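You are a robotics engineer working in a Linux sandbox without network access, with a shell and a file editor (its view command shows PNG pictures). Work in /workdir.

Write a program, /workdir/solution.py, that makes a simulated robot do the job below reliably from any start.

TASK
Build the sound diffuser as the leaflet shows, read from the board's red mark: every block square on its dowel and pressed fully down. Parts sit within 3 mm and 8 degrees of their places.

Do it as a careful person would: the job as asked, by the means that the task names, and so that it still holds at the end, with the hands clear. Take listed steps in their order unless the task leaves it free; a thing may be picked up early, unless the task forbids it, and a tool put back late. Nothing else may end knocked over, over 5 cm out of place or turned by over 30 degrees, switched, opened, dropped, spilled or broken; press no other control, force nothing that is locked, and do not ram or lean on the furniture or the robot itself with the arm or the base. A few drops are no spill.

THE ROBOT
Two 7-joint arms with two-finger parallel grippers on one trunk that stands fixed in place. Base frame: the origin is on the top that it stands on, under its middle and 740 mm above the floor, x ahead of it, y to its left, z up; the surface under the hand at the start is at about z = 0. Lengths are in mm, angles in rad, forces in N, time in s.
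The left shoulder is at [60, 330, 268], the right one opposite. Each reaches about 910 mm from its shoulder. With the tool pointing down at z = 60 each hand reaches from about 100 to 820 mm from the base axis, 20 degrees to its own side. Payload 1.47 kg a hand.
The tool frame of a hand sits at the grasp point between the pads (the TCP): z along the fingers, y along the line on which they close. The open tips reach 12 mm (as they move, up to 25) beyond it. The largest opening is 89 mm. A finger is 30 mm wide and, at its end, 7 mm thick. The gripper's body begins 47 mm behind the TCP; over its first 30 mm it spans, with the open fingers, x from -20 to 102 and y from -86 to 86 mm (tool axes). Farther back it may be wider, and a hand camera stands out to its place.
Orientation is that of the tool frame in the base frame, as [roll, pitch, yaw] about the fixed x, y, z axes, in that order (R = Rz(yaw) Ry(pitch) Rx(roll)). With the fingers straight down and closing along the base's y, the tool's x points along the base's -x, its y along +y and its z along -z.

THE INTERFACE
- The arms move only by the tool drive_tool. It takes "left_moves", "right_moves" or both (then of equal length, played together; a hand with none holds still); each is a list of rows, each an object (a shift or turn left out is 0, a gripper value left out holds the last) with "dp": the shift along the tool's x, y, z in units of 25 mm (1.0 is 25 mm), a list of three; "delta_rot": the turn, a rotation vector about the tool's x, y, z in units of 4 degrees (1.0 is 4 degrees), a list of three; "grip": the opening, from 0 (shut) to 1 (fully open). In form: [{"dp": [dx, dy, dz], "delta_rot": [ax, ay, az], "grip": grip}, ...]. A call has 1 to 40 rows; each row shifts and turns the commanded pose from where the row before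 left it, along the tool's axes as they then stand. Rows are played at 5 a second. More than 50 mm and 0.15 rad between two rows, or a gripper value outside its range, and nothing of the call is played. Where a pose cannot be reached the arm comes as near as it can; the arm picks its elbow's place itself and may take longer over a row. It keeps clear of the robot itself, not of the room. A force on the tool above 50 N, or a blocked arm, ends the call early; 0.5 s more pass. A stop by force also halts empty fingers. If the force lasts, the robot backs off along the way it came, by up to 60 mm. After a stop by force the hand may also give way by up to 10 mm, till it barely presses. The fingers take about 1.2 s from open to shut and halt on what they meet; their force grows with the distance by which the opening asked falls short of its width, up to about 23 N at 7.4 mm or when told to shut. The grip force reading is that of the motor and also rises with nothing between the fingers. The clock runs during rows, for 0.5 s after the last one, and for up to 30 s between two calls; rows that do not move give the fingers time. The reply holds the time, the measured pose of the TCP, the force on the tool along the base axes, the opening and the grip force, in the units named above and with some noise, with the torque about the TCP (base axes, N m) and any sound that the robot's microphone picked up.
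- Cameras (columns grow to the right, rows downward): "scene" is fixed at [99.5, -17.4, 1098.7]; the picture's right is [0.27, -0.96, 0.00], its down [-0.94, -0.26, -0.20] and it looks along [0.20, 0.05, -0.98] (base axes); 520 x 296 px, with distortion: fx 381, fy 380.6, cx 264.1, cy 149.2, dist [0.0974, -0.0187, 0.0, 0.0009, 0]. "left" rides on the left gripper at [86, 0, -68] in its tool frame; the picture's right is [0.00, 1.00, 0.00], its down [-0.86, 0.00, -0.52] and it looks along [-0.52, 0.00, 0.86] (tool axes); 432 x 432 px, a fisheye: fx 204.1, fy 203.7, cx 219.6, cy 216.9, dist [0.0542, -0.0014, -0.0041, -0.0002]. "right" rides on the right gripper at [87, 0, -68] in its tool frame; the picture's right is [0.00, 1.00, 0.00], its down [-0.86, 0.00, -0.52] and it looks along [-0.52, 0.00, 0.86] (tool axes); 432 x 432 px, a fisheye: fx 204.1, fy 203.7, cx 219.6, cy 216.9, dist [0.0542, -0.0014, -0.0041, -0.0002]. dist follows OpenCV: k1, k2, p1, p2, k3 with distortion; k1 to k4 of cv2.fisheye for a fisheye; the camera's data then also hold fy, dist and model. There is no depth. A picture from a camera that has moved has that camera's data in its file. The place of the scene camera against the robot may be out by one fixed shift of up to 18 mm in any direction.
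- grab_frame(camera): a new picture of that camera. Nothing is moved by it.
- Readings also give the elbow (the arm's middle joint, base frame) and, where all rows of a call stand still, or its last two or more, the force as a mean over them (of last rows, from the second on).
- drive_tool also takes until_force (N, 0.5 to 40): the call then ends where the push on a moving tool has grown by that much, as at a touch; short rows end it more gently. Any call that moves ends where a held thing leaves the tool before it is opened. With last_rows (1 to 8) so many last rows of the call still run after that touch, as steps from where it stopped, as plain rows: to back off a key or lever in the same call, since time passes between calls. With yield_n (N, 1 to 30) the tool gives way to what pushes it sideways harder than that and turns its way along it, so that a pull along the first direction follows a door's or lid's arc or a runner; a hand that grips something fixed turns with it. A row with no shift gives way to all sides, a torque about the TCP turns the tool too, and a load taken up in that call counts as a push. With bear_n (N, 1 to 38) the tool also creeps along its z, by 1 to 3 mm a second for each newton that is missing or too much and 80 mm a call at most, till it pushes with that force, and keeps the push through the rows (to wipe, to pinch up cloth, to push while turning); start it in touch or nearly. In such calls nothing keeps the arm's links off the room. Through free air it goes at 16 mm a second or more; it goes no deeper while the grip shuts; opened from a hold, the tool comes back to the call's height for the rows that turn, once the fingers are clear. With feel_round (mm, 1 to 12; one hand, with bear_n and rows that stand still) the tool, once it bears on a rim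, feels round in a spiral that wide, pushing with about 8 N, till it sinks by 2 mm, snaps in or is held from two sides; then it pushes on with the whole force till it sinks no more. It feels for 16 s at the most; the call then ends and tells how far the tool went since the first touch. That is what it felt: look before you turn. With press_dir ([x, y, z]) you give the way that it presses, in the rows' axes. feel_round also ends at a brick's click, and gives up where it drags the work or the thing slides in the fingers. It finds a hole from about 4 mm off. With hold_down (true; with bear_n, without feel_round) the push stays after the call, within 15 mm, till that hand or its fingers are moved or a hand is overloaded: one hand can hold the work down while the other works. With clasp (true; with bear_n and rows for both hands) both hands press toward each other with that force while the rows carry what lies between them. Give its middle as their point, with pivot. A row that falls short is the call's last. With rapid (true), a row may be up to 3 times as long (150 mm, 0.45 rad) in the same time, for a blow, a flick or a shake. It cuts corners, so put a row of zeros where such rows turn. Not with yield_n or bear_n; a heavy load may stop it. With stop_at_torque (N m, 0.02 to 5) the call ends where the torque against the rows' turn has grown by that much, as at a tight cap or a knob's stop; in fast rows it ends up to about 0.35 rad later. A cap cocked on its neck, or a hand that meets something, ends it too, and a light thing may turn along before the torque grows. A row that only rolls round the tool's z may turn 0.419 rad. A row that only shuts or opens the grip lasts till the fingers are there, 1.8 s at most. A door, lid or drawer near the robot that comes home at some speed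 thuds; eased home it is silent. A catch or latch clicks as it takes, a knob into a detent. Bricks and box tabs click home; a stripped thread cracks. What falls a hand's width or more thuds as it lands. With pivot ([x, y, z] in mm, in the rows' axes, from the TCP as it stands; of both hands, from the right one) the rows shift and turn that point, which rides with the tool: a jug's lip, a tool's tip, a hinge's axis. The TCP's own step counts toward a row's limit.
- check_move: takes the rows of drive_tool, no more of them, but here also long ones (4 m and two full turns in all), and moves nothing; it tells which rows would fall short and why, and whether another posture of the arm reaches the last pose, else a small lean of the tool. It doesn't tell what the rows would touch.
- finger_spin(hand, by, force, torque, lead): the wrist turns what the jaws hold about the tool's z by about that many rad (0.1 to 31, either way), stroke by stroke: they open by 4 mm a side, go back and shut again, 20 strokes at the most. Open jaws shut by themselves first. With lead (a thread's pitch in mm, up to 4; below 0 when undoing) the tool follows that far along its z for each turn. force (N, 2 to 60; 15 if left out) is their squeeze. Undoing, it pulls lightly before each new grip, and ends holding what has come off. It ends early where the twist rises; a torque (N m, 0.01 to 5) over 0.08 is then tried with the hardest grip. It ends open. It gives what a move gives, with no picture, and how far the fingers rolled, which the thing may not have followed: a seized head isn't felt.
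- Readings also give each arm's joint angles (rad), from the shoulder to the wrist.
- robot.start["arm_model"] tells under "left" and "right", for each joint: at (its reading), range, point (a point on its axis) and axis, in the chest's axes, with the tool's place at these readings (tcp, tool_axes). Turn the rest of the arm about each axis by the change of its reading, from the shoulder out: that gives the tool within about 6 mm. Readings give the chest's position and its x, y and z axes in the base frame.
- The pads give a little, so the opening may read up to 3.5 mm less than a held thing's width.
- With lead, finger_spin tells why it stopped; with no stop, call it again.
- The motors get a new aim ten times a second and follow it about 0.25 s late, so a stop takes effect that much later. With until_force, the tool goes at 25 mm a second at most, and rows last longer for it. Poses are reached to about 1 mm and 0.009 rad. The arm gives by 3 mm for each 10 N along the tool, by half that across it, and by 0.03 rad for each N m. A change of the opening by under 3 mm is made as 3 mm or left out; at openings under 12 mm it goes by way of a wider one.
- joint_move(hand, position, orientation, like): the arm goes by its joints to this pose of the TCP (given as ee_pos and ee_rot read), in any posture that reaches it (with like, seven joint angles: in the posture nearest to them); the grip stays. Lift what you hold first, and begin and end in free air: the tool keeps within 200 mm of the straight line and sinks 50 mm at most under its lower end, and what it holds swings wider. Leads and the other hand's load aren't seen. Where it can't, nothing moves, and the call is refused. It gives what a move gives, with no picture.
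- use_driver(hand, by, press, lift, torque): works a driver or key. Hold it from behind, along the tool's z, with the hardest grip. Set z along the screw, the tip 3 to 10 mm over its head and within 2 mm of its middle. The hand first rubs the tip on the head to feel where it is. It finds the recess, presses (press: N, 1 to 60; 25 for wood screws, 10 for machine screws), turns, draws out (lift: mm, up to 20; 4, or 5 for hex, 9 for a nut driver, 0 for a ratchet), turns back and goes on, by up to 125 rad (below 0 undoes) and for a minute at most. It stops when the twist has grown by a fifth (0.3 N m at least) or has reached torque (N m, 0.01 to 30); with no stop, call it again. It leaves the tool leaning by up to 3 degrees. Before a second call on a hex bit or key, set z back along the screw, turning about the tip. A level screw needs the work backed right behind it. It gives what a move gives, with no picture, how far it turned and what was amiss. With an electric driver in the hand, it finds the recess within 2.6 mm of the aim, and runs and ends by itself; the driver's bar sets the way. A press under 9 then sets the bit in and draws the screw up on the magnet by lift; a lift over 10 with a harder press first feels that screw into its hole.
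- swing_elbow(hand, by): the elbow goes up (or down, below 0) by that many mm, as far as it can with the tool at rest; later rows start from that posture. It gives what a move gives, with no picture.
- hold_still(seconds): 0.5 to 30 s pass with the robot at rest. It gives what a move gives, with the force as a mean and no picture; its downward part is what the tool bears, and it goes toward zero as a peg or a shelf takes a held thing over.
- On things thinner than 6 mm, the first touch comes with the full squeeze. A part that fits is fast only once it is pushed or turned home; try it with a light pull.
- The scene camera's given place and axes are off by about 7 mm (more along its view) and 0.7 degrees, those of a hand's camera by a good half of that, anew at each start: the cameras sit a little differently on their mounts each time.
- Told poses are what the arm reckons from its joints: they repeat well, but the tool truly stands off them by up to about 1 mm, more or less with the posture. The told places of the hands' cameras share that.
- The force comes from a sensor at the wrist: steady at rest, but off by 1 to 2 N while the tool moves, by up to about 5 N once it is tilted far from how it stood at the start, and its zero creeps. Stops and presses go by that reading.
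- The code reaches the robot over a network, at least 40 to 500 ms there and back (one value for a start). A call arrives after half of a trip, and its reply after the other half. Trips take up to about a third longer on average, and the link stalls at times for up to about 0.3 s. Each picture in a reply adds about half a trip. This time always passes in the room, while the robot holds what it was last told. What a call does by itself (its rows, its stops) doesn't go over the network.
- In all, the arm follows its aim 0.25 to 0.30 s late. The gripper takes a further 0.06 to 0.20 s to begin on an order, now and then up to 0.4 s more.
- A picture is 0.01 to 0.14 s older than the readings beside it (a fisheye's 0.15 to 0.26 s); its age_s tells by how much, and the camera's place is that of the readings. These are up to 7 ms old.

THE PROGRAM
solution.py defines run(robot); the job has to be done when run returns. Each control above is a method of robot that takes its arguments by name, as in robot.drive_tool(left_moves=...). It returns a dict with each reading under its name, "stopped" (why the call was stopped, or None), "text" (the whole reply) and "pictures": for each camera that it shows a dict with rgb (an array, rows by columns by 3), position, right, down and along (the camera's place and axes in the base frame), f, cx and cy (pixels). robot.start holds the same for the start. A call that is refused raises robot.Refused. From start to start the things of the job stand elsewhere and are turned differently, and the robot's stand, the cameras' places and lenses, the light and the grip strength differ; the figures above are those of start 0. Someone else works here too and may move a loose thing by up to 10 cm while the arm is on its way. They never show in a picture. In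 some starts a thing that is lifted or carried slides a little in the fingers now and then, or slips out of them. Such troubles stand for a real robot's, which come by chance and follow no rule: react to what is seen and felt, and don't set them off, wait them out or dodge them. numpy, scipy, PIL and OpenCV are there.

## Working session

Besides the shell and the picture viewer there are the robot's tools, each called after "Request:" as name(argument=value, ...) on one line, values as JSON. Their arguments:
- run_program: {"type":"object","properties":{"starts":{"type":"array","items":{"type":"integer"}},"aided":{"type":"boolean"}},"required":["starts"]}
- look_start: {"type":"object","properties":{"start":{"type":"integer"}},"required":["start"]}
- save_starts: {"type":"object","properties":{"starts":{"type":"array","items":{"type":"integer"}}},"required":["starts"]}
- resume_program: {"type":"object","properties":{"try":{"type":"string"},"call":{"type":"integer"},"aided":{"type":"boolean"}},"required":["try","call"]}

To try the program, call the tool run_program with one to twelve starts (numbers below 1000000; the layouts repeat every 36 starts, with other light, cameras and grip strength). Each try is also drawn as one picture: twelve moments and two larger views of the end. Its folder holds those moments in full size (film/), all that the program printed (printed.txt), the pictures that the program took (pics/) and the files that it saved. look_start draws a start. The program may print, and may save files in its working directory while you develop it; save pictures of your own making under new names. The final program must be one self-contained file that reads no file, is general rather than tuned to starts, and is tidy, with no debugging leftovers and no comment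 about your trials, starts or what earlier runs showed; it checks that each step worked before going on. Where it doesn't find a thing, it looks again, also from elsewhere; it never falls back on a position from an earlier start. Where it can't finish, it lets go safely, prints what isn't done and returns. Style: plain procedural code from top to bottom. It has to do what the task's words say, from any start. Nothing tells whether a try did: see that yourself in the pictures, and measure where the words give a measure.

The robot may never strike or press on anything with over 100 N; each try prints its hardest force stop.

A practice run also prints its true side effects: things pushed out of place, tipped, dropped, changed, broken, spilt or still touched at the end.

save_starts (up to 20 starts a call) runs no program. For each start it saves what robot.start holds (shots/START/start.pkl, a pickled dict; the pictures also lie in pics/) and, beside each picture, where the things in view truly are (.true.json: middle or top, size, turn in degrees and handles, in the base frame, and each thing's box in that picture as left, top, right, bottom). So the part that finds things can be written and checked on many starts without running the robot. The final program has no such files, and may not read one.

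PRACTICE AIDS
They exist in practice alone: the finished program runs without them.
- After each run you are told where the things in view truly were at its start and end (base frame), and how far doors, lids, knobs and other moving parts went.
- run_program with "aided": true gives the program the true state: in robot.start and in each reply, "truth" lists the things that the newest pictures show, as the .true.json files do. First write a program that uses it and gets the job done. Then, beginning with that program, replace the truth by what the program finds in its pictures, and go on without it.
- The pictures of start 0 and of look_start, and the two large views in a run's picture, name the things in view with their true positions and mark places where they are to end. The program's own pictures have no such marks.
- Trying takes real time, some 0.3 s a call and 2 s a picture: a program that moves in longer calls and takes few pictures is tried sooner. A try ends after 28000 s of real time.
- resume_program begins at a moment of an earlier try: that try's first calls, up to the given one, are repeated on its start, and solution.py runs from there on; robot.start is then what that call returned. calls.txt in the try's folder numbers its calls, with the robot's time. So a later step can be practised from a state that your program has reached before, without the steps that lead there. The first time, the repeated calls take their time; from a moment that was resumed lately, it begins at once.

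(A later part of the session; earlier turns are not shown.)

View /workdir/v/a.png

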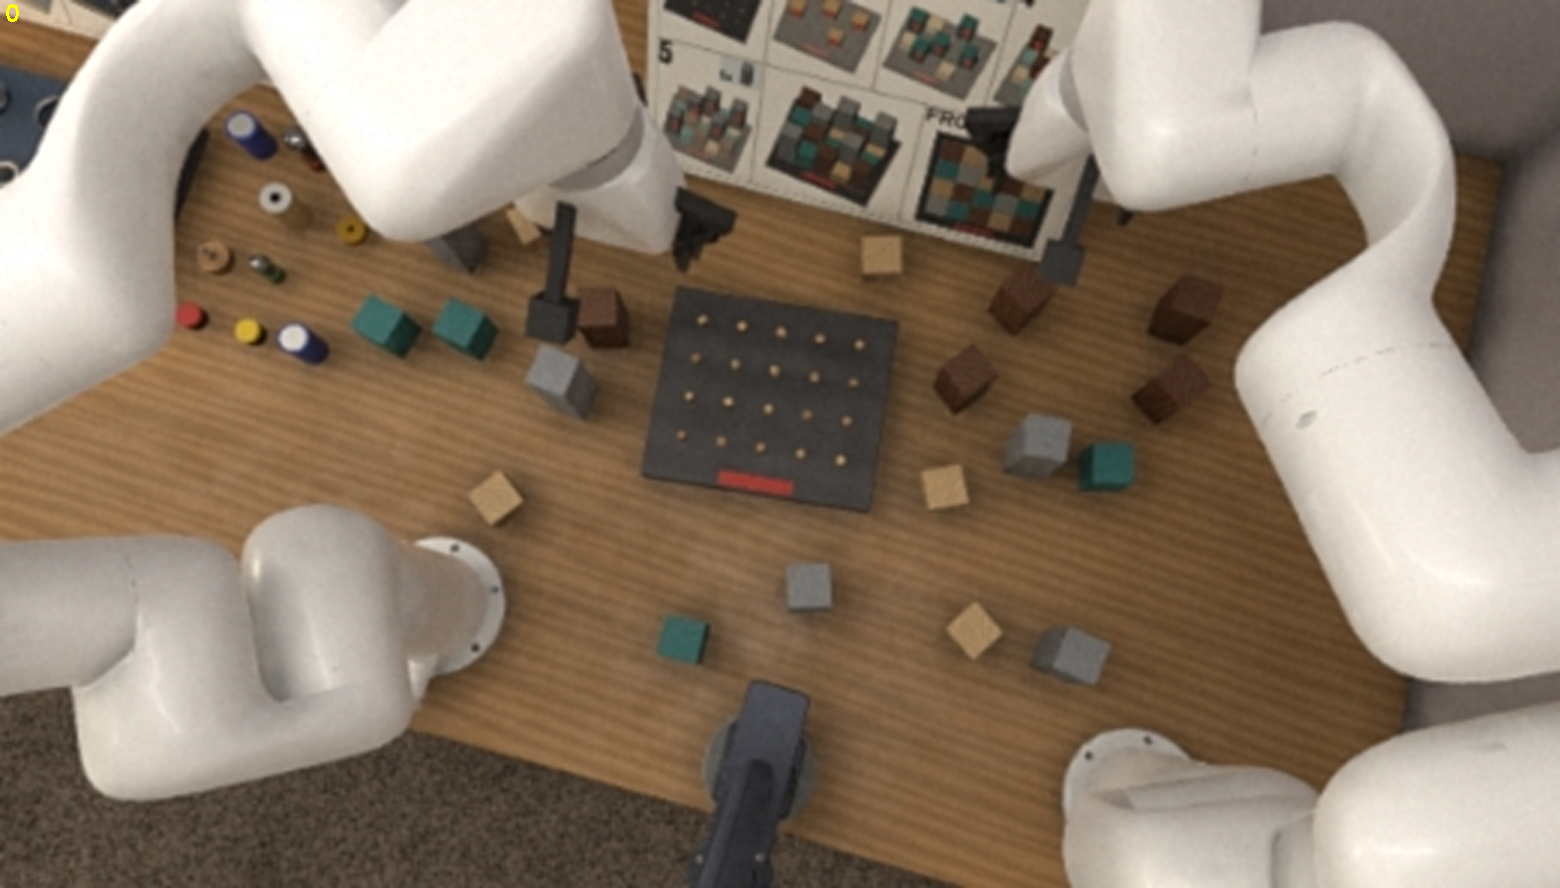

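View /workdir/v/b.png

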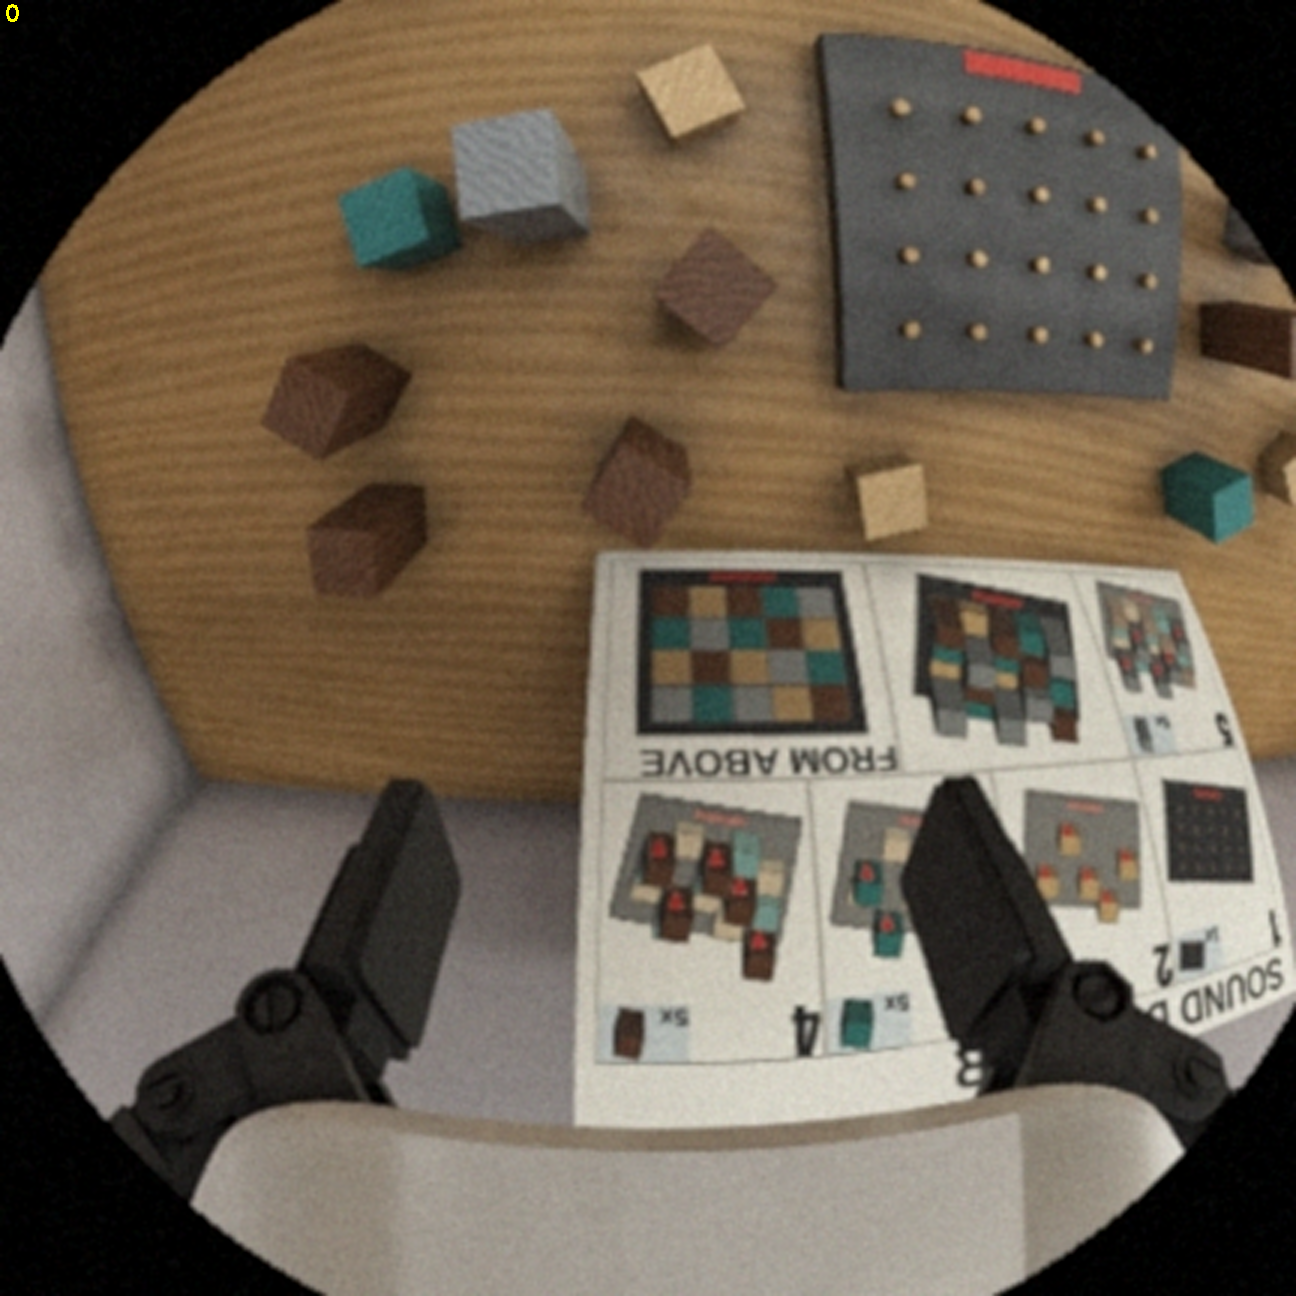

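View /workdir/v/s0.png

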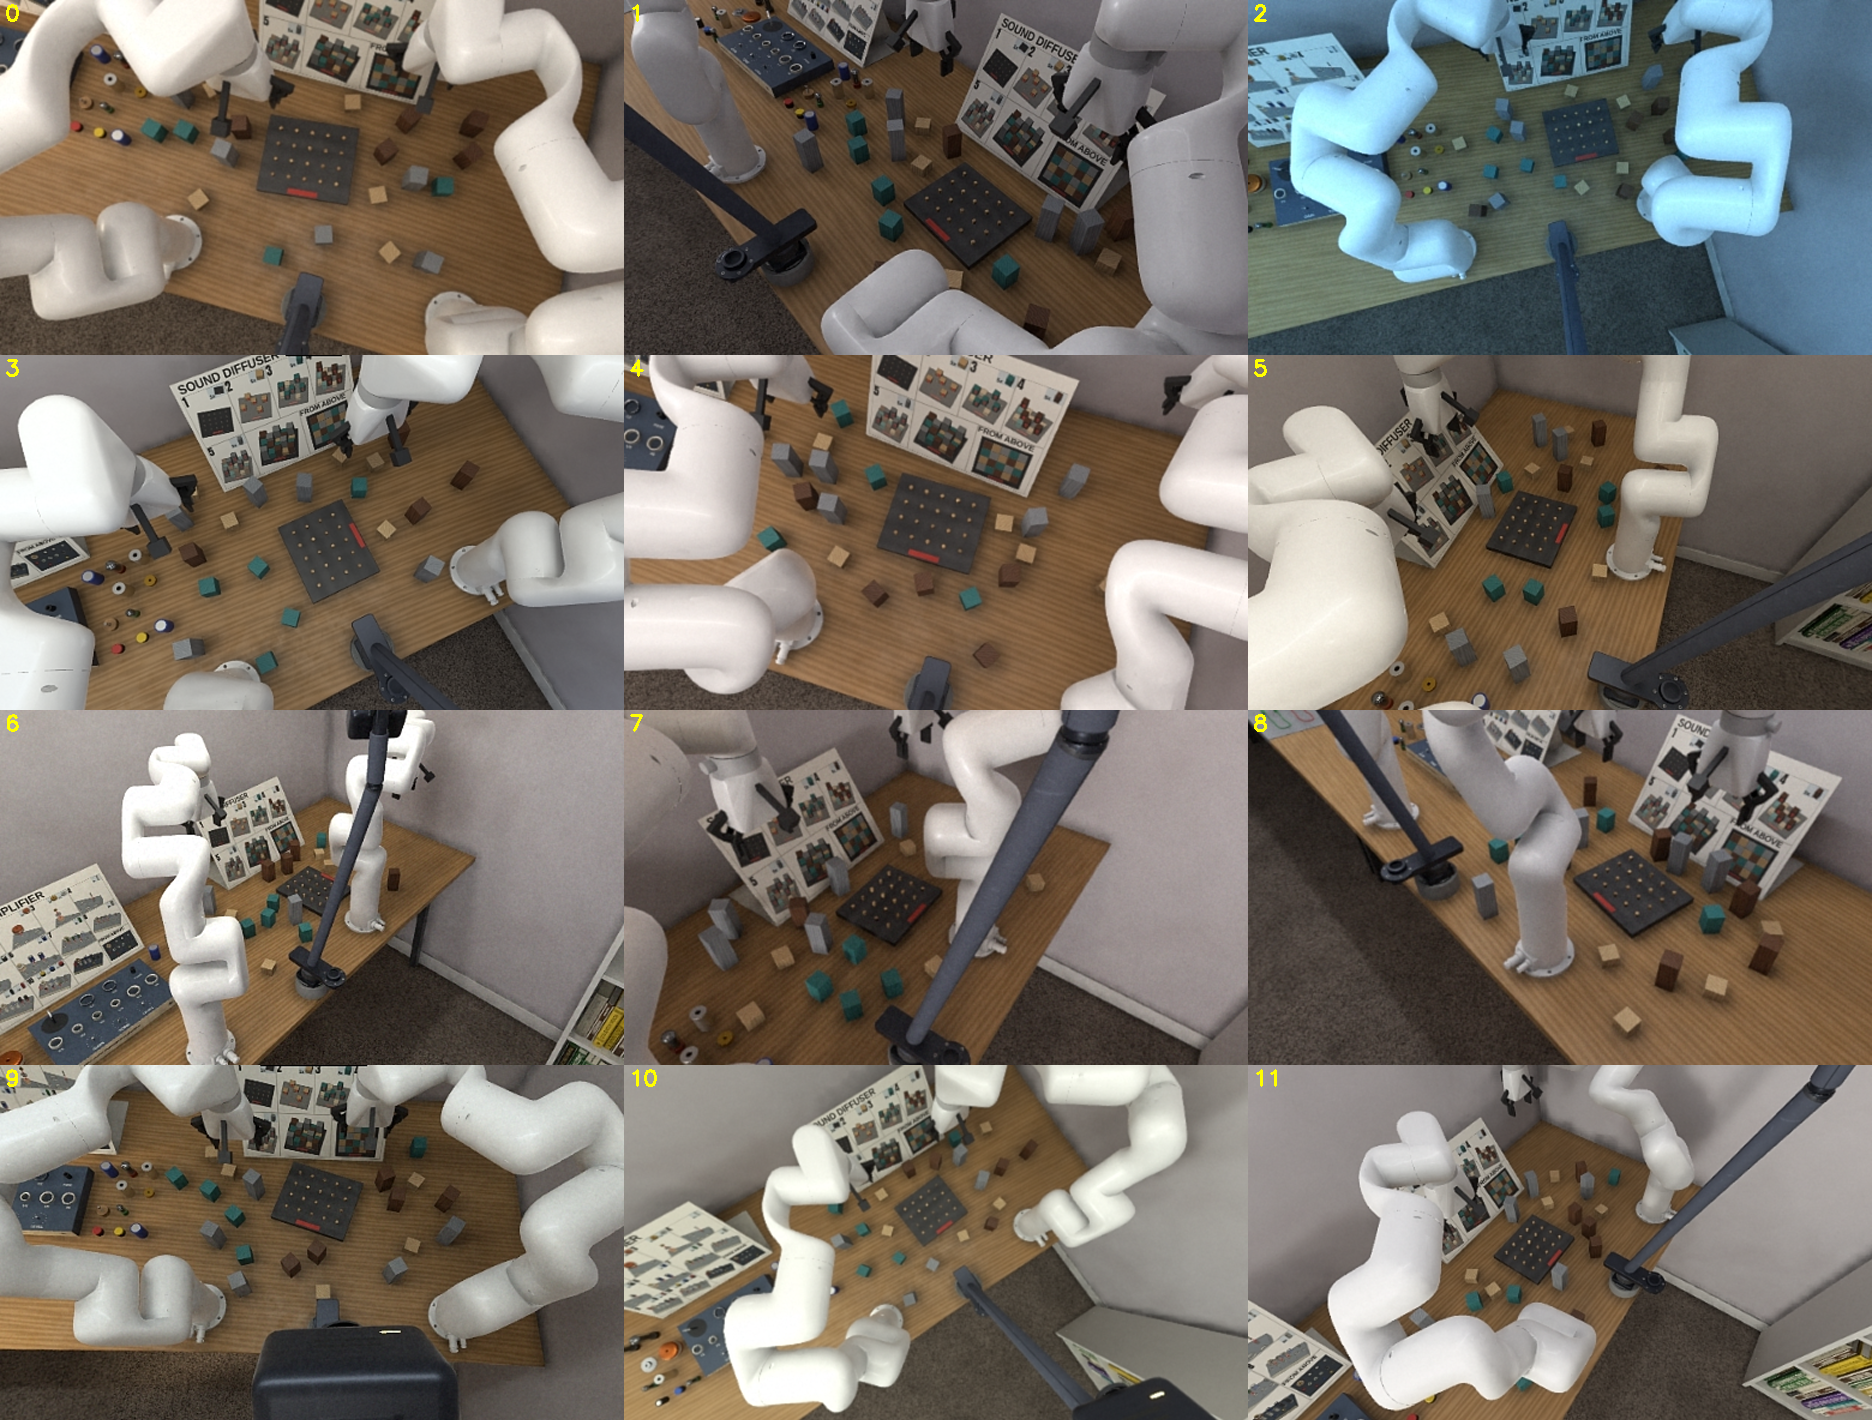

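View /workdir/v/s1.png

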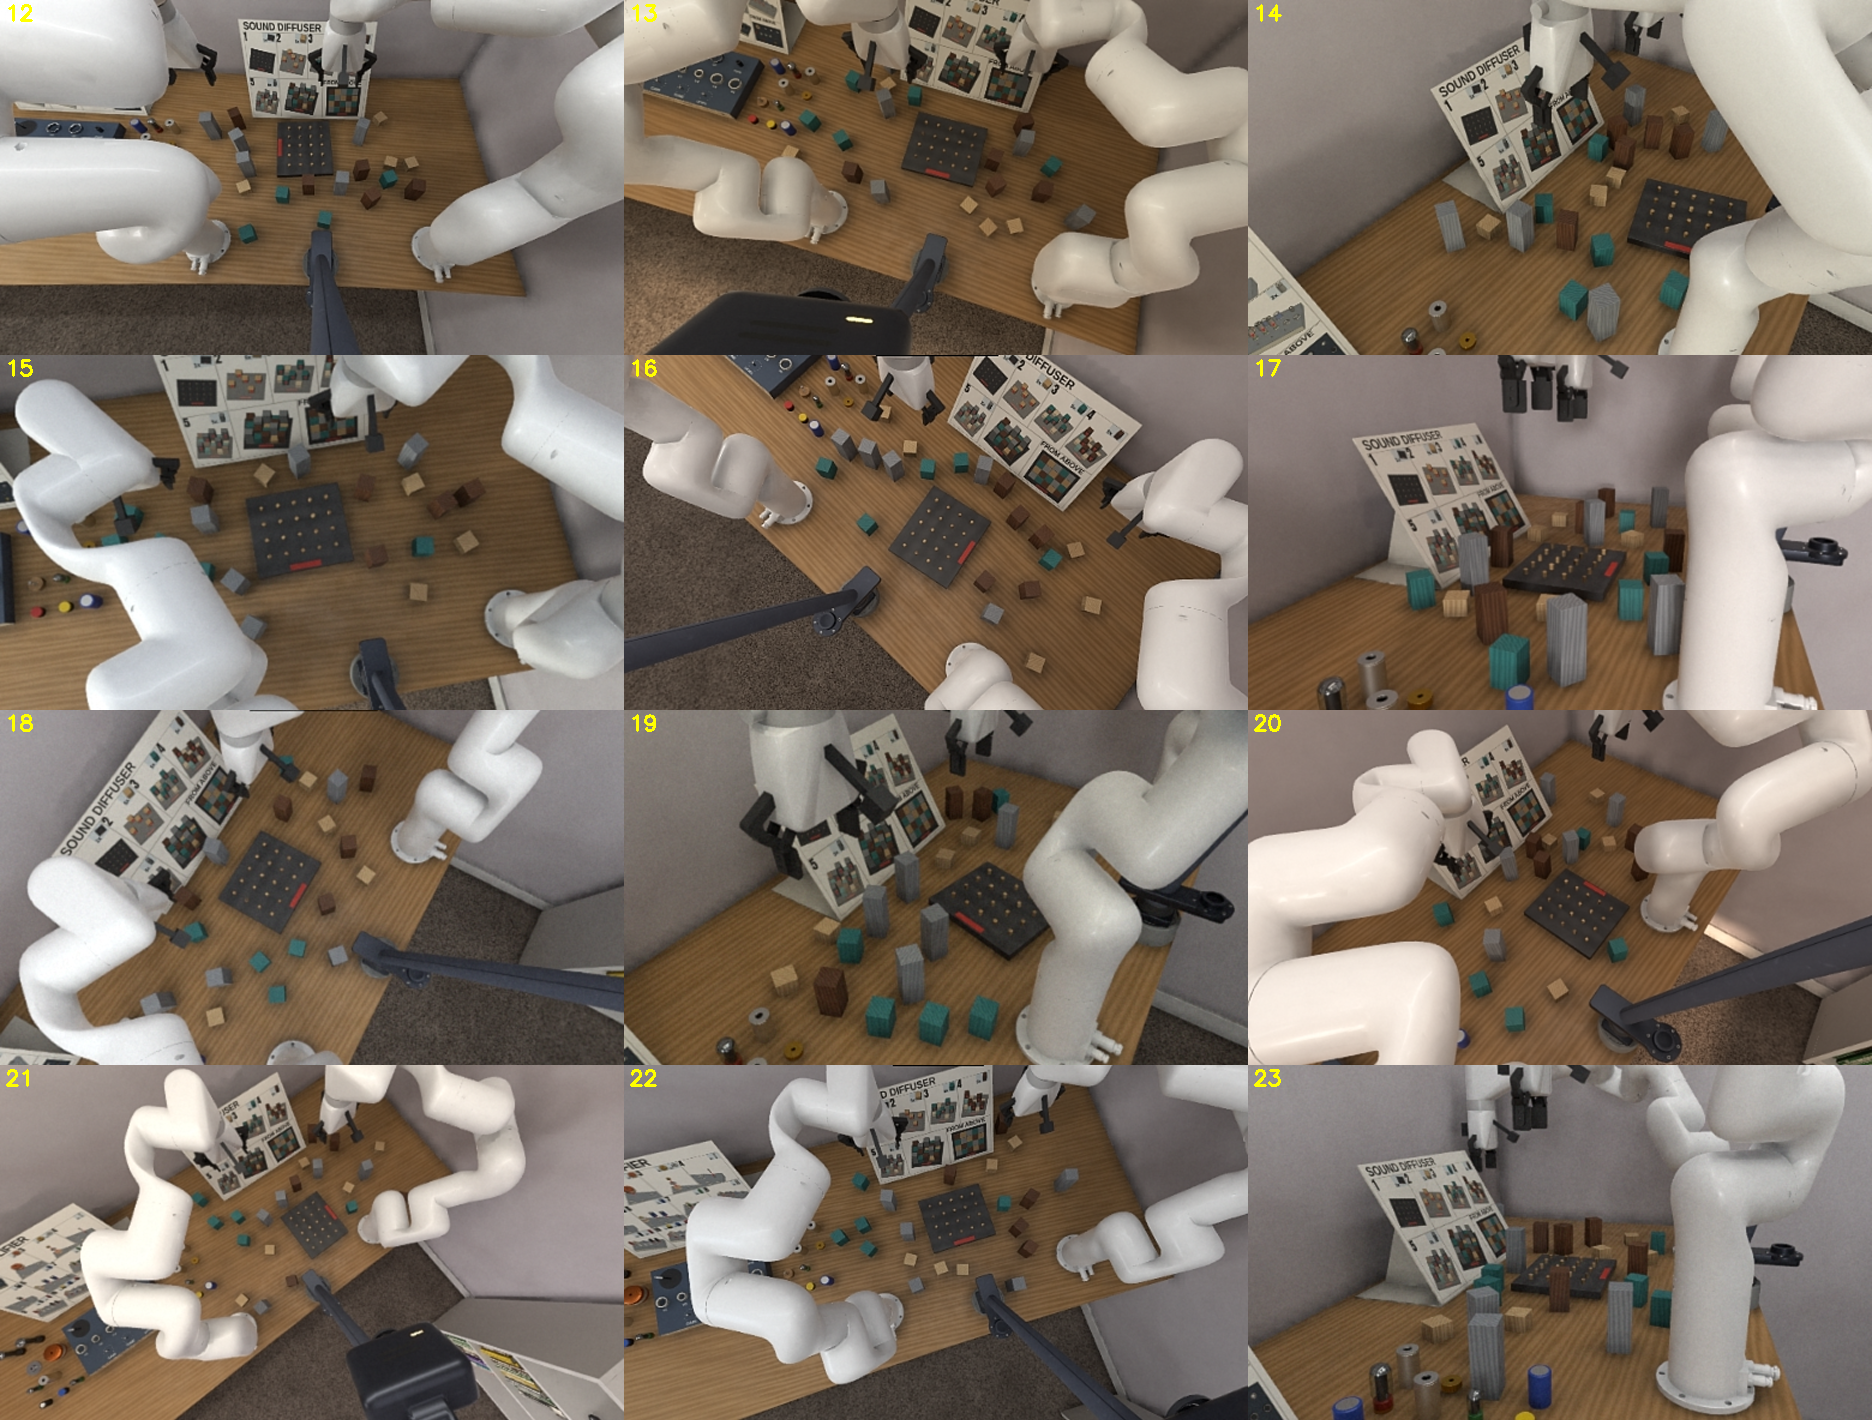

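View /workdir/v/s2.png

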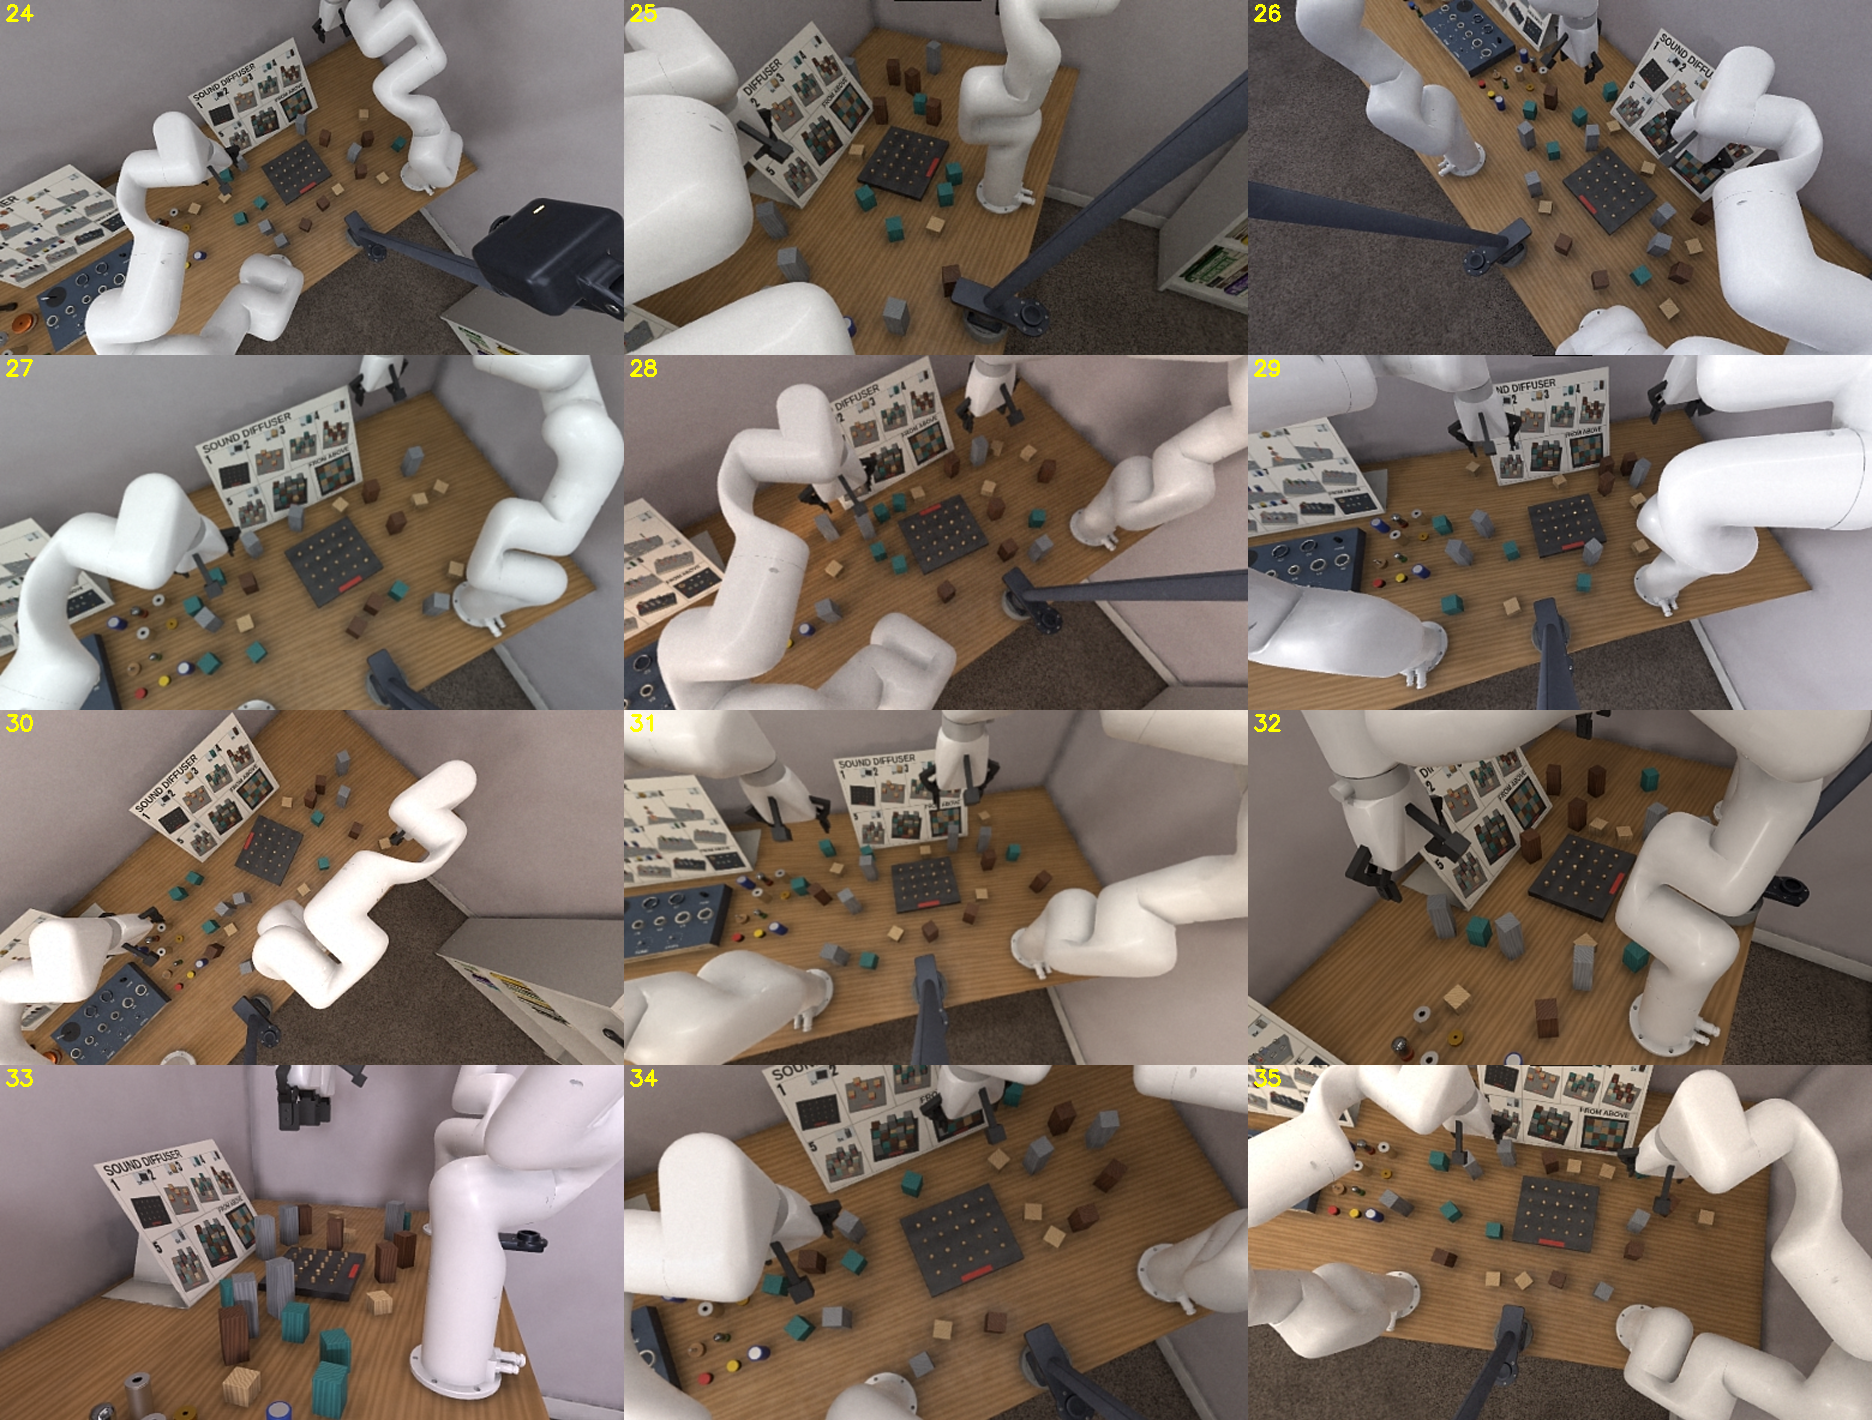

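```bash
cd /workdir; python3 - <<'E'
import json,pickle,numpy as np
for s in range(36):
    T={}
    for c in ['scene','left','right']:
        for t in json.load(open(f'shots/{s}/pics/000_{c}.true.json'))['things']:
            T[(t['name'],tuple(t.get('centre',t.get('top',[]))))]=t
    d=pickle.load(open(f'shots/{s}/start.pkl','rb'))
    from collections import Counter
    b=[t for t in T.values() if t['name']=='dowel board']
    P=np.array([t['centre'] for t in T.values() if 'block' in t['name']])
    print(s,dict(Counter(t['name'] for t in T.values())),[(x['centre'],x['size'],x['yaw']) for x in b],P.min(0),P.max(0))
    print('    ',set(tuple(t['size']) for t in T.values()),d['left_ee_pos'],d['right_ee_pos'],d['arm_model']['left']['point'][0],d['arm_model']['right']['point'][0],d['chest position'] if 'chest position' in d else [k for k in d if 'chest' in k])
E
```

```text
0 {'dowel board': 1, 'beige block': 5, 'teal block': 5, 'brown block': 5} [([331.0, 82.0, 16.0], [220.0, 190.0, 32.0], -84.0)] [  89. -276.   15.] [508. 453.  40.]
     {(37.0, 37.0, 80.0), (220.0, 190.0, 32.0), (37.0, 37.0, 55.0), (37.0, 37.0, 30.0)} [345.0, 185.4, 346.3] [485.0, -108.4, 278.5] [60.0, 330.0, 0.0] [60.0, -330.0, 0.0] [0.1, -0.0, 267.9]
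1 {'dowel board': 1, 'beige block': 5, 'teal block': 5, 'brown block': 5} [([356.0, -159.0, 16.0], [220.0, 190.0, 32.0], -92.0)] [ 109. -445.   15.] [556. 229.  40.]
     {(37.0, 37.0, 80.0), (220.0, 190.0, 32.0), (37.0, 37.0, 55.0), (37.0, 37.0, 30.0)} [458.2, 63.3, 251.5] [403.8, -362.1, 352.0] [60.0, 330.0, 0.0] [60.0, -330.0, 0.0] [-0.0, 0.0, 268.2]
2 {'dowel board': 1, 'beige block': 5, 'teal block': 5, 'brown block': 5} [([343.0, -140.0, 16.0], [220.0, 190.0, 32.0], -90.0)] [ 119. -449.   15.] [484. 253.  40.]
     {(37.0, 37.0, 80.0), (220.0, 190.0, 32.0), (37.0, 37.0, 55.0), (37.0, 37.0, 30.0)} [536.2, 30.7, 263.2] [456.7, -397.7, 276.4] [60.0, 330.0, 0.0] [60.0, -330.0, 0.0] [0.0, 0.1, 267.8]
3 {'dowel board': 1, 'beige block': 5, 'teal block': 5, 'brown block': 5} [([266.0, -14.0, 16.0], [220.0, 190.0, 32.0], 0.0)] [  80. -425.   15.] [608. 301.  40.]
     {(37.0, 37.0, 80.0), (220.0, 190.0, 32.0), (37.0, 37.0, 55.0), (37.0, 37.0, 30.0)} [377.7, 266.6, 342.2] [365.4, -140.9, 316.4] [60.0, 330.0, 0.0] [60.0, -330.0, 0.0] [0.1, -0.0, 267.9]
4 {'dowel board': 1, 'beige block': 5, 'teal block': 5, 'brown block': 5} [([362.0, 103.0, 16.0], [220.0, 190.0, 32.0], -90.0)] [ 110. -308.   15.] [553. 436.  40.]
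     {(37.0, 37.0, 80.0), (220.0, 190.0, 32.0), (37.0, 37.0, 55.0), (37.0, 37.0, 30.0)} [434.4, 385.7, 281.4] [665.4, -329.9, 216.3] [60.0, 330.0, 0.0] [60.0, -330.0, 0.0] [-0.0, -0.1, 268.1]
5 {'dowel board': 1, 'beige block': 5, 'teal block': 5, 'brown block': 4, 'grey block': 1} [([343.0, -340.0, 16.0], [220.0, 190.0, 32.0], -90.0)] [  50. -766.   15.] [487.  37.  53.]
     {(37.0, 37.0, 55.0), (37.0, 37.0, 80.0), (220.0, 190.0, 32.0), (37.0, 37.0, 105.0), (37.0, 37.0, 30.0)} [461.8, -25.0, 272.0] [549.9, -330.1, 272.0] [60.0, 330.0, 0.0] [60.0, -330.0, 0.0] [-0.1, -0.0, 268.0]
6 {'dowel board': 1, 'beige block': 5, 'teal block': 5, 'brown block': 5} [([289.0, -336.0, 16.0], [220.0, 190.0, 32.0], 3.0)] [  88. -740.   15.] [493.  43.  40.]
     {(37.0, 37.0, 80.0), (220.0, 190.0, 32.0), (37.0, 37.0, 55.0), (37.0, 37.0, 30.0)} [462.6, -23.6, 352.6] [186.1, -710.1, 309.2] [60.0, 330.0, 0.0] [60.0, -330.0, 0.0] [-0.1, -0.0, 268.1]
7 {'dowel board': 1, 'beige block': 5, 'teal block': 5, 'brown block': 5} [([300.0, -299.0, 16.0], [220.0, 190.0, 32.0], -89.0)] [  13. -656.   15.] [441. 117.  40.]
     {(37.0, 37.0, 80.0), (220.0, 190.0, 32.0), (37.0, 37.0, 55.0), (37.0, 37.0, 30.0)} [385.2, -70.2, 336.3] [372.4, -521.2, 341.4] [60.0, 330.0, 0.0] [60.0, -330.0, 0.0] [-0.0, -0.0, 268.1]
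8 {'dowel board': 1, 'beige block': 5, 'teal block': 5, 'brown block': 5} [([332.0, -330.0, 16.0], [220.0, 190.0, 32.0], -97.0)] [  65. -648.   15.] [520.  27.  40.]
     {(37.0, 37.0, 80.0), (220.0, 190.0, 32.0), (37.0, 37.0, 55.0), (37.0, 37.0, 30.0)} [459.5, -57.4, 223.5] [374.3, -466.9, 304.1] [60.0, 330.0, 0.0] [60.0, -330.0, 0.0] [0.0, 0.1, 268.0]
9 {'dowel board': 1, 'beige block': 5, 'teal block': 5, 'brown block': 5} [([381.0, 36.0, 16.0], [220.0, 190.0, 32.0], -107.0)] [ 108. -329.   15.] [558. 445.  40.]
     {(37.0, 37.0, 80.0), (220.0, 190.0, 32.0), (37.0, 37.0, 55.0), (37.0, 37.0, 30.0)} [404.9, 224.4, 260.5] [456.4, -75.4, 248.2] [60.0, 330.0, 0.0] [60.0, -330.0, 0.0] [0.3, 0.1, 267.9]
10 {'dowel board': 1, 'beige block': 5, 'teal block': 5, 'brown block': 5} [([319.0, -42.0, 16.0], [220.0, 190.0, 32.0], -86.0)] [ 144. -477.   15.] [523. 293.  40.]
     {(37.0, 37.0, 80.0), (220.0, 190.0, 32.0), (37.0, 37.0, 55.0), (37.0, 37.0, 30.0)} [444.3, 129.4, 286.0] [454.7, -206.4, 254.9] [60.0, 330.0, 0.0] [60.0, -330.0, 0.0] [0.1, 0.2, 268.0]
11 {'dowel board': 1, 'beige block': 5, 'teal block': 5, 'brown block': 5} [([324.0, 54.0, 16.0], [220.0, 190.0, 32.0], -90.0)] [  51. -382.   15.] [467. 435.  40.]
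     {(37.0, 37.0, 80.0), (220.0, 190.0, 32.0), (37.0, 37.0, 55.0), (37.0, 37.0, 30.0)} [407.3, 220.0, 301.2] [665.1, -330.4, 216.2] [60.0, 330.0, 0.0] [60.0, -330.0, 0.0] [0.0, 0.0, 267.9]
12 {'dowel board': 1, 'beige block': 5, 'teal block': 5, 'brown block': 5} [([391.0, 65.0, 16.0], [220.0, 190.0, 32.0], -176.0)] [  78. -297.   15.] [523. 430.  40.]
     {(37.0, 37.0, 80.0), (220.0, 190.0, 32.0), (37.0, 37.0, 55.0), (37.0, 37.0, 30.0)} [412.9, 338.6, 285.1] [461.4, -38.0, 252.1] [60.0, 330.0, 0.0] [60.0, -330.0, 0.0] [-0.0, -0.0, 267.9]
13 {'dowel board': 1, 'beige block': 5, 'teal block': 5, 'brown block': 5} [([344.0, 61.0, 16.0], [220.0, 190.0, 32.0], -88.0)] [ 148. -250.   15.] [493. 484.  40.]
     {(37.0, 37.0, 80.0), (220.0, 190.0, 32.0), (37.0, 37.0, 55.0), (37.0, 37.0, 30.0)} [342.3, 190.0, 352.3] [497.7, -88.7, 242.5] [60.0, 330.0, 0.0] [60.0, -330.0, 0.0] [0.0, -0.1, 268.1]
14 {'dowel board': 1, 'beige block': 5, 'teal block': 5, 'brown block': 5} [([196.0, 59.0, 16.0], [220.0, 190.0, 32.0], -164.0)] [ 144. -365.   15.] [526. 366.  40.]
     {(37.0, 37.0, 80.0), (220.0, 190.0, 32.0), (37.0, 37.0, 55.0), (37.0, 37.0, 30.0)} [387.8, 252.1, 335.6] [443.6, -131.9, 275.7] [60.0, 330.0, 0.0] [60.0, -330.0, 0.0] [0.1, -0.2, 268.1]
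15 {'dowel board': 1, 'beige block': 5, 'teal block': 5, 'brown block': 5} [([342.0, 104.0, 16.0], [220.0, 190.0, 32.0], -89.0)] [ 153. -291.   15.] [485. 509.  40.]
     {(37.0, 37.0, 80.0), (220.0, 190.0, 32.0), (37.0, 37.0, 55.0), (37.0, 37.0, 30.0)} [405.1, 358.6, 297.8] [461.9, -30.5, 316.6] [60.0, 330.0, 0.0] [60.0, -330.0, 0.0] [0.1, -0.1, 268.0]
16 {'dowel board': 1, 'beige block': 5, 'teal block': 5, 'brown block': 5} [([263.0, -45.0, 16.0], [220.0, 190.0, 32.0], 8.0)] [ 154. -457.   15.] [480. 318.  40.]
     {(37.0, 37.0, 80.0), (220.0, 190.0, 32.0), (37.0, 37.0, 55.0), (37.0, 37.0, 30.0)} [370.7, 126.4, 346.6] [509.4, -346.9, 250.7] [60.0, 330.0, 0.0] [60.0, -330.0, 0.0] [-0.2, 0.1, 268.0]
17 {'dowel board': 1, 'beige block': 5, 'teal block': 5, 'brown block': 5} [([345.0, -10.0, 16.0], [220.0, 190.0, 32.0], -90.0)] [ 155. -458.   15.] [542. 351.  40.]
     {(37.0, 37.0, 80.0), (220.0, 190.0, 32.0), (37.0, 37.0, 55.0), (37.0, 37.0, 30.0)} [344.5, 186.3, 334.6] [374.4, -115.7, 302.7] [60.0, 330.0, 0.0] [60.0, -330.0, 0.0] [-0.1, 0.0, 268.1]
18 {'dowel board': 1, 'beige block': 5, 'teal block': 5, 'brown block': 5} [([343.0, -40.0, 16.0], [220.0, 190.0, 32.0], -90.0)] [ 128. -414.   15.] [545. 317.  40.]
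     {(37.0, 37.0, 80.0), (220.0, 190.0, 32.0), (37.0, 37.0, 55.0), (37.0, 37.0, 30.0)} [427.2, 177.5, 302.2] [427.7, -178.2, 284.9] [60.0, 330.0, 0.0] [60.0, -330.0, 0.0] [0.1, 0.1, 268.1]
19 {'dowel board': 1, 'beige block': 5, 'teal block': 5, 'brown block': 5} [([274.0, 114.0, 16.0], [220.0, 190.0, 32.0], 167.0)] [ 164. -273.   15.] [544. 490.  40.]
     {(37.0, 37.0, 80.0), (220.0, 190.0, 32.0), (37.0, 37.0, 55.0), (37.0, 37.0, 30.0)} [347.8, 483.0, 352.2] [388.5, 51.7, 284.5] [60.0, 330.0, 0.0] [60.0, -330.0, 0.0] [0.0, -0.1, 268.0]
20 {'dowel board': 1, 'beige block': 5, 'teal block': 5, 'brown block': 5} [([251.0, -189.0, 16.0], [220.0, 190.0, 32.0], -1.0)] [  98. -605.   15.] [524. 128.  40.]
     {(37.0, 37.0, 80.0), (220.0, 190.0, 32.0), (37.0, 37.0, 55.0), (37.0, 37.0, 30.0)} [458.7, -57.7, 223.3] [335.4, -425.6, 353.3] [60.0, 330.0, 0.0] [60.0, -330.0, 0.0] [-0.1, -0.0, 267.9]
21 {'dowel board': 1, 'beige block': 5, 'teal block': 5, 'brown block': 5} [([218.0, -145.0, 16.0], [220.0, 190.0, 32.0], 0.0)] [  85. -569.   15.] [580. 260.  40.]
     {(37.0, 37.0, 80.0), (220.0, 190.0, 32.0), (37.0, 37.0, 55.0), (37.0, 37.0, 30.0)} [462.2, -21.2, 346.6] [360.1, -338.6, 313.7] [60.0, 330.0, 0.0] [60.0, -330.0, 0.0] [0.0, 0.1, 268.0]
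22 {'dowel board': 1, 'beige block': 5, 'teal block': 5, 'brown block': 5} [([293.0, 10.0, 16.0], [220.0, 190.0, 32.0], -90.0)] [ 116. -268.   15.] [565. 401.  40.]
     {(37.0, 37.0, 80.0), (220.0, 190.0, 32.0), (37.0, 37.0, 55.0), (37.0, 37.0, 30.0)} [471.5, 180.3, 285.0] [454.0, -226.4, 251.9] [60.0, 330.0, 0.0] [60.0, -330.0, 0.0] [-0.0, -0.2, 268.1]
23 {'dowel board': 1, 'beige block': 5, 'teal block': 5, 'brown block': 5} [([343.0, -40.0, 16.0], [220.0, 190.0, 32.0], -90.0)] [ 125. -375.   15.] [483. 290.  40.]
     {(37.0, 37.0, 80.0), (220.0, 190.0, 32.0), (37.0, 37.0, 55.0), (37.0, 37.0, 30.0)} [382.3, 85.3, 344.0] [665.3, -330.2, 216.5] [60.0, 330.0, 0.0] [60.0, -330.0, 0.0] [-0.0, 0.0, 268.0]
24 {'dowel board': 1, 'beige block': 5, 'teal block': 5, 'brown block': 5} [([343.0, 60.0, 16.0], [220.0, 190.0, 32.0], -90.0)] [ 125. -345.   15.] [553. 462.  40.]
     {(37.0, 37.0, 80.0), (220.0, 190.0, 32.0), (37.0, 37.0, 55.0), (37.0, 37.0, 30.0)} [369.9, 278.8, 316.0] [665.3, -330.2, 216.4] [60.0, 330.0, 0.0] [60.0, -330.0, 0.0] [-0.1, 0.0, 268.1]
25 {'dowel board': 1, 'beige block': 5, 'teal block': 5, 'brown block': 5} [([343.0, -340.0, 16.0], [220.0, 190.0, 32.0], -90.0)] [  92. -664.   15.] [526. -38.  40.]
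     {(37.0, 37.0, 80.0), (220.0, 190.0, 32.0), (37.0, 37.0, 55.0), (37.0, 37.0, 30.0)} [462.9, -3.0, 311.0] [185.9, -710.2, 316.9] [60.0, 330.0, 0.0] [60.0, -330.0, 0.0] [-0.0, 0.1, 268.1]
26 {'dowel board': 1, 'beige block': 5, 'teal block': 5, 'brown block': 5} [([343.0, -40.0, 16.0], [220.0, 190.0, 32.0], -90.0)] [ 123. -386.   15.] [581. 335.  40.]
     {(37.0, 37.0, 80.0), (220.0, 190.0, 32.0), (37.0, 37.0, 55.0), (37.0, 37.0, 30.0)} [414.1, 206.3, 278.7] [437.4, -151.0, 289.3] [60.0, 330.0, 0.0] [60.0, -330.0, 0.0] [0.1, -0.2, 268.0]
27 {'dowel board': 1, 'beige block': 5, 'teal block': 5, 'brown block': 5} [([345.0, -40.0, 16.0], [220.0, 190.0, 32.0], -86.0)] [ 148. -441.   15.] [487. 368.  40.]
     {(37.0, 37.0, 80.0), (220.0, 190.0, 32.0), (37.0, 37.0, 55.0), (37.0, 37.0, 30.0)} [391.1, 246.6, 294.0] [665.5, -330.1, 216.3] [60.0, 330.0, 0.0] [60.0, -330.0, 0.0] [-0.0, 0.0, 268.2]
28 {'dowel board': 1, 'beige block': 5, 'teal block': 5, 'brown block': 5} [([297.0, 61.0, 16.0], [220.0, 190.0, 32.0], 83.0)] [ 133. -340.   15.] [466. 387.  40.]
     {(37.0, 37.0, 80.0), (220.0, 190.0, 32.0), (37.0, 37.0, 55.0), (37.0, 37.0, 30.0)} [381.0, 262.6, 324.3] [376.8, -108.3, 340.0] [60.0, 330.0, 0.0] [60.0, -330.0, 0.0] [0.1, 0.1, 268.2]
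29 {'dowel board': 1, 'beige block': 5, 'teal block': 5, 'brown block': 5} [([320.0, -123.0, 16.0], [220.0, 190.0, 32.0], -89.0)] [  98. -579.   15.] [623. 259.  40.]
     {(37.0, 37.0, 80.0), (220.0, 190.0, 32.0), (37.0, 37.0, 55.0), (37.0, 37.0, 30.0)} [461.0, 40.0, 250.5] [408.1, -422.0, 299.2] [60.0, 330.0, 0.0] [60.0, -330.0, 0.0] [0.1, 0.2, 268.3]
30 {'dowel board': 1, 'beige block': 5, 'teal block': 5, 'brown block': 5} [([385.0, -440.0, 16.0], [220.0, 190.0, 32.0], 110.0)] [  85. -762.   15.] [504. -41.  40.]
     {(37.0, 37.0, 80.0), (220.0, 190.0, 32.0), (37.0, 37.0, 55.0), (37.0, 37.0, 30.0)} [390.6, -30.4, 287.7] [68.1, -730.6, 329.3] [60.0, 330.0, 0.0] [60.0, -330.0, 0.0] [-0.2, 0.1, 268.1]
31 {'dowel board': 1, 'beige block': 5, 'teal block': 5, 'brown block': 5} [([343.0, -40.0, 16.0], [220.0, 190.0, 32.0], -90.0)] [ 107. -424.   15.] [602. 366.  40.]
     {(37.0, 37.0, 80.0), (220.0, 190.0, 32.0), (37.0, 37.0, 55.0), (37.0, 37.0, 30.0)} [398.4, 234.7, 284.1] [365.8, -140.6, 351.6] [60.0, 330.0, 0.0] [60.0, -330.0, 0.0] [0.1, -0.2, 267.9]
32 {'dowel board': 1, 'beige block': 5, 'teal block': 5, 'brown block': 5} [([343.0, 60.0, 16.0], [220.0, 190.0, 32.0], -90.0)] [ 150. -352.   15.] [565. 463.  40.]
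     {(37.0, 37.0, 80.0), (220.0, 190.0, 32.0), (37.0, 37.0, 55.0), (37.0, 37.0, 30.0)} [452.1, 427.6, 329.6] [386.1, -66.1, 330.8] [60.0, 330.0, 0.0] [60.0, -330.0, 0.0] [-0.1, -0.0, 267.9]
33 {'dowel board': 1, 'beige block': 5, 'teal block': 5, 'brown block': 5} [([343.0, 60.0, 16.0], [220.0, 190.0, 32.0], -90.0)] [ 160. -352.   15.] [458. 463.  40.]
     {(37.0, 37.0, 80.0), (220.0, 190.0, 32.0), (37.0, 37.0, 55.0), (37.0, 37.0, 30.0)} [334.8, 203.2, 345.0] [379.9, -95.8, 327.9] [60.0, 330.0, 0.0] [60.0, -330.0, 0.0] [-0.1, 0.1, 267.8]
34 {'dowel board': 1, 'beige block': 5, 'teal block': 5, 'brown block': 5} [([311.0, 43.0, 16.0], [220.0, 190.0, 32.0], -92.0)] [ 114. -310.   15.] [576. 444.  40.]
     {(37.0, 37.0, 80.0), (220.0, 190.0, 32.0), (37.0, 37.0, 55.0), (37.0, 37.0, 30.0)} [341.6, 312.7, 343.8] [461.8, -29.5, 268.2] [60.0, 330.0, 0.0] [60.0, -330.0, 0.0] [-0.1, -0.0, 268.2]
35 {'dowel board': 1, 'beige block': 5, 'teal block': 5, 'brown block': 5} [([340.0, -65.0, 16.0], [220.0, 190.0, 32.0], -91.0)] [ 135. -473.   15.] [628. 279.  40.]
     {(37.0, 37.0, 80.0), (220.0, 190.0, 32.0), (37.0, 37.0, 55.0), (37.0, 37.0, 30.0)} [445.7, 125.7, 241.9] [377.8, -267.0, 327.4] [60.0, 330.0, 0.0] [60.0, -330.0, 0.0] [-0.0, 0.1, 267.9]
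```

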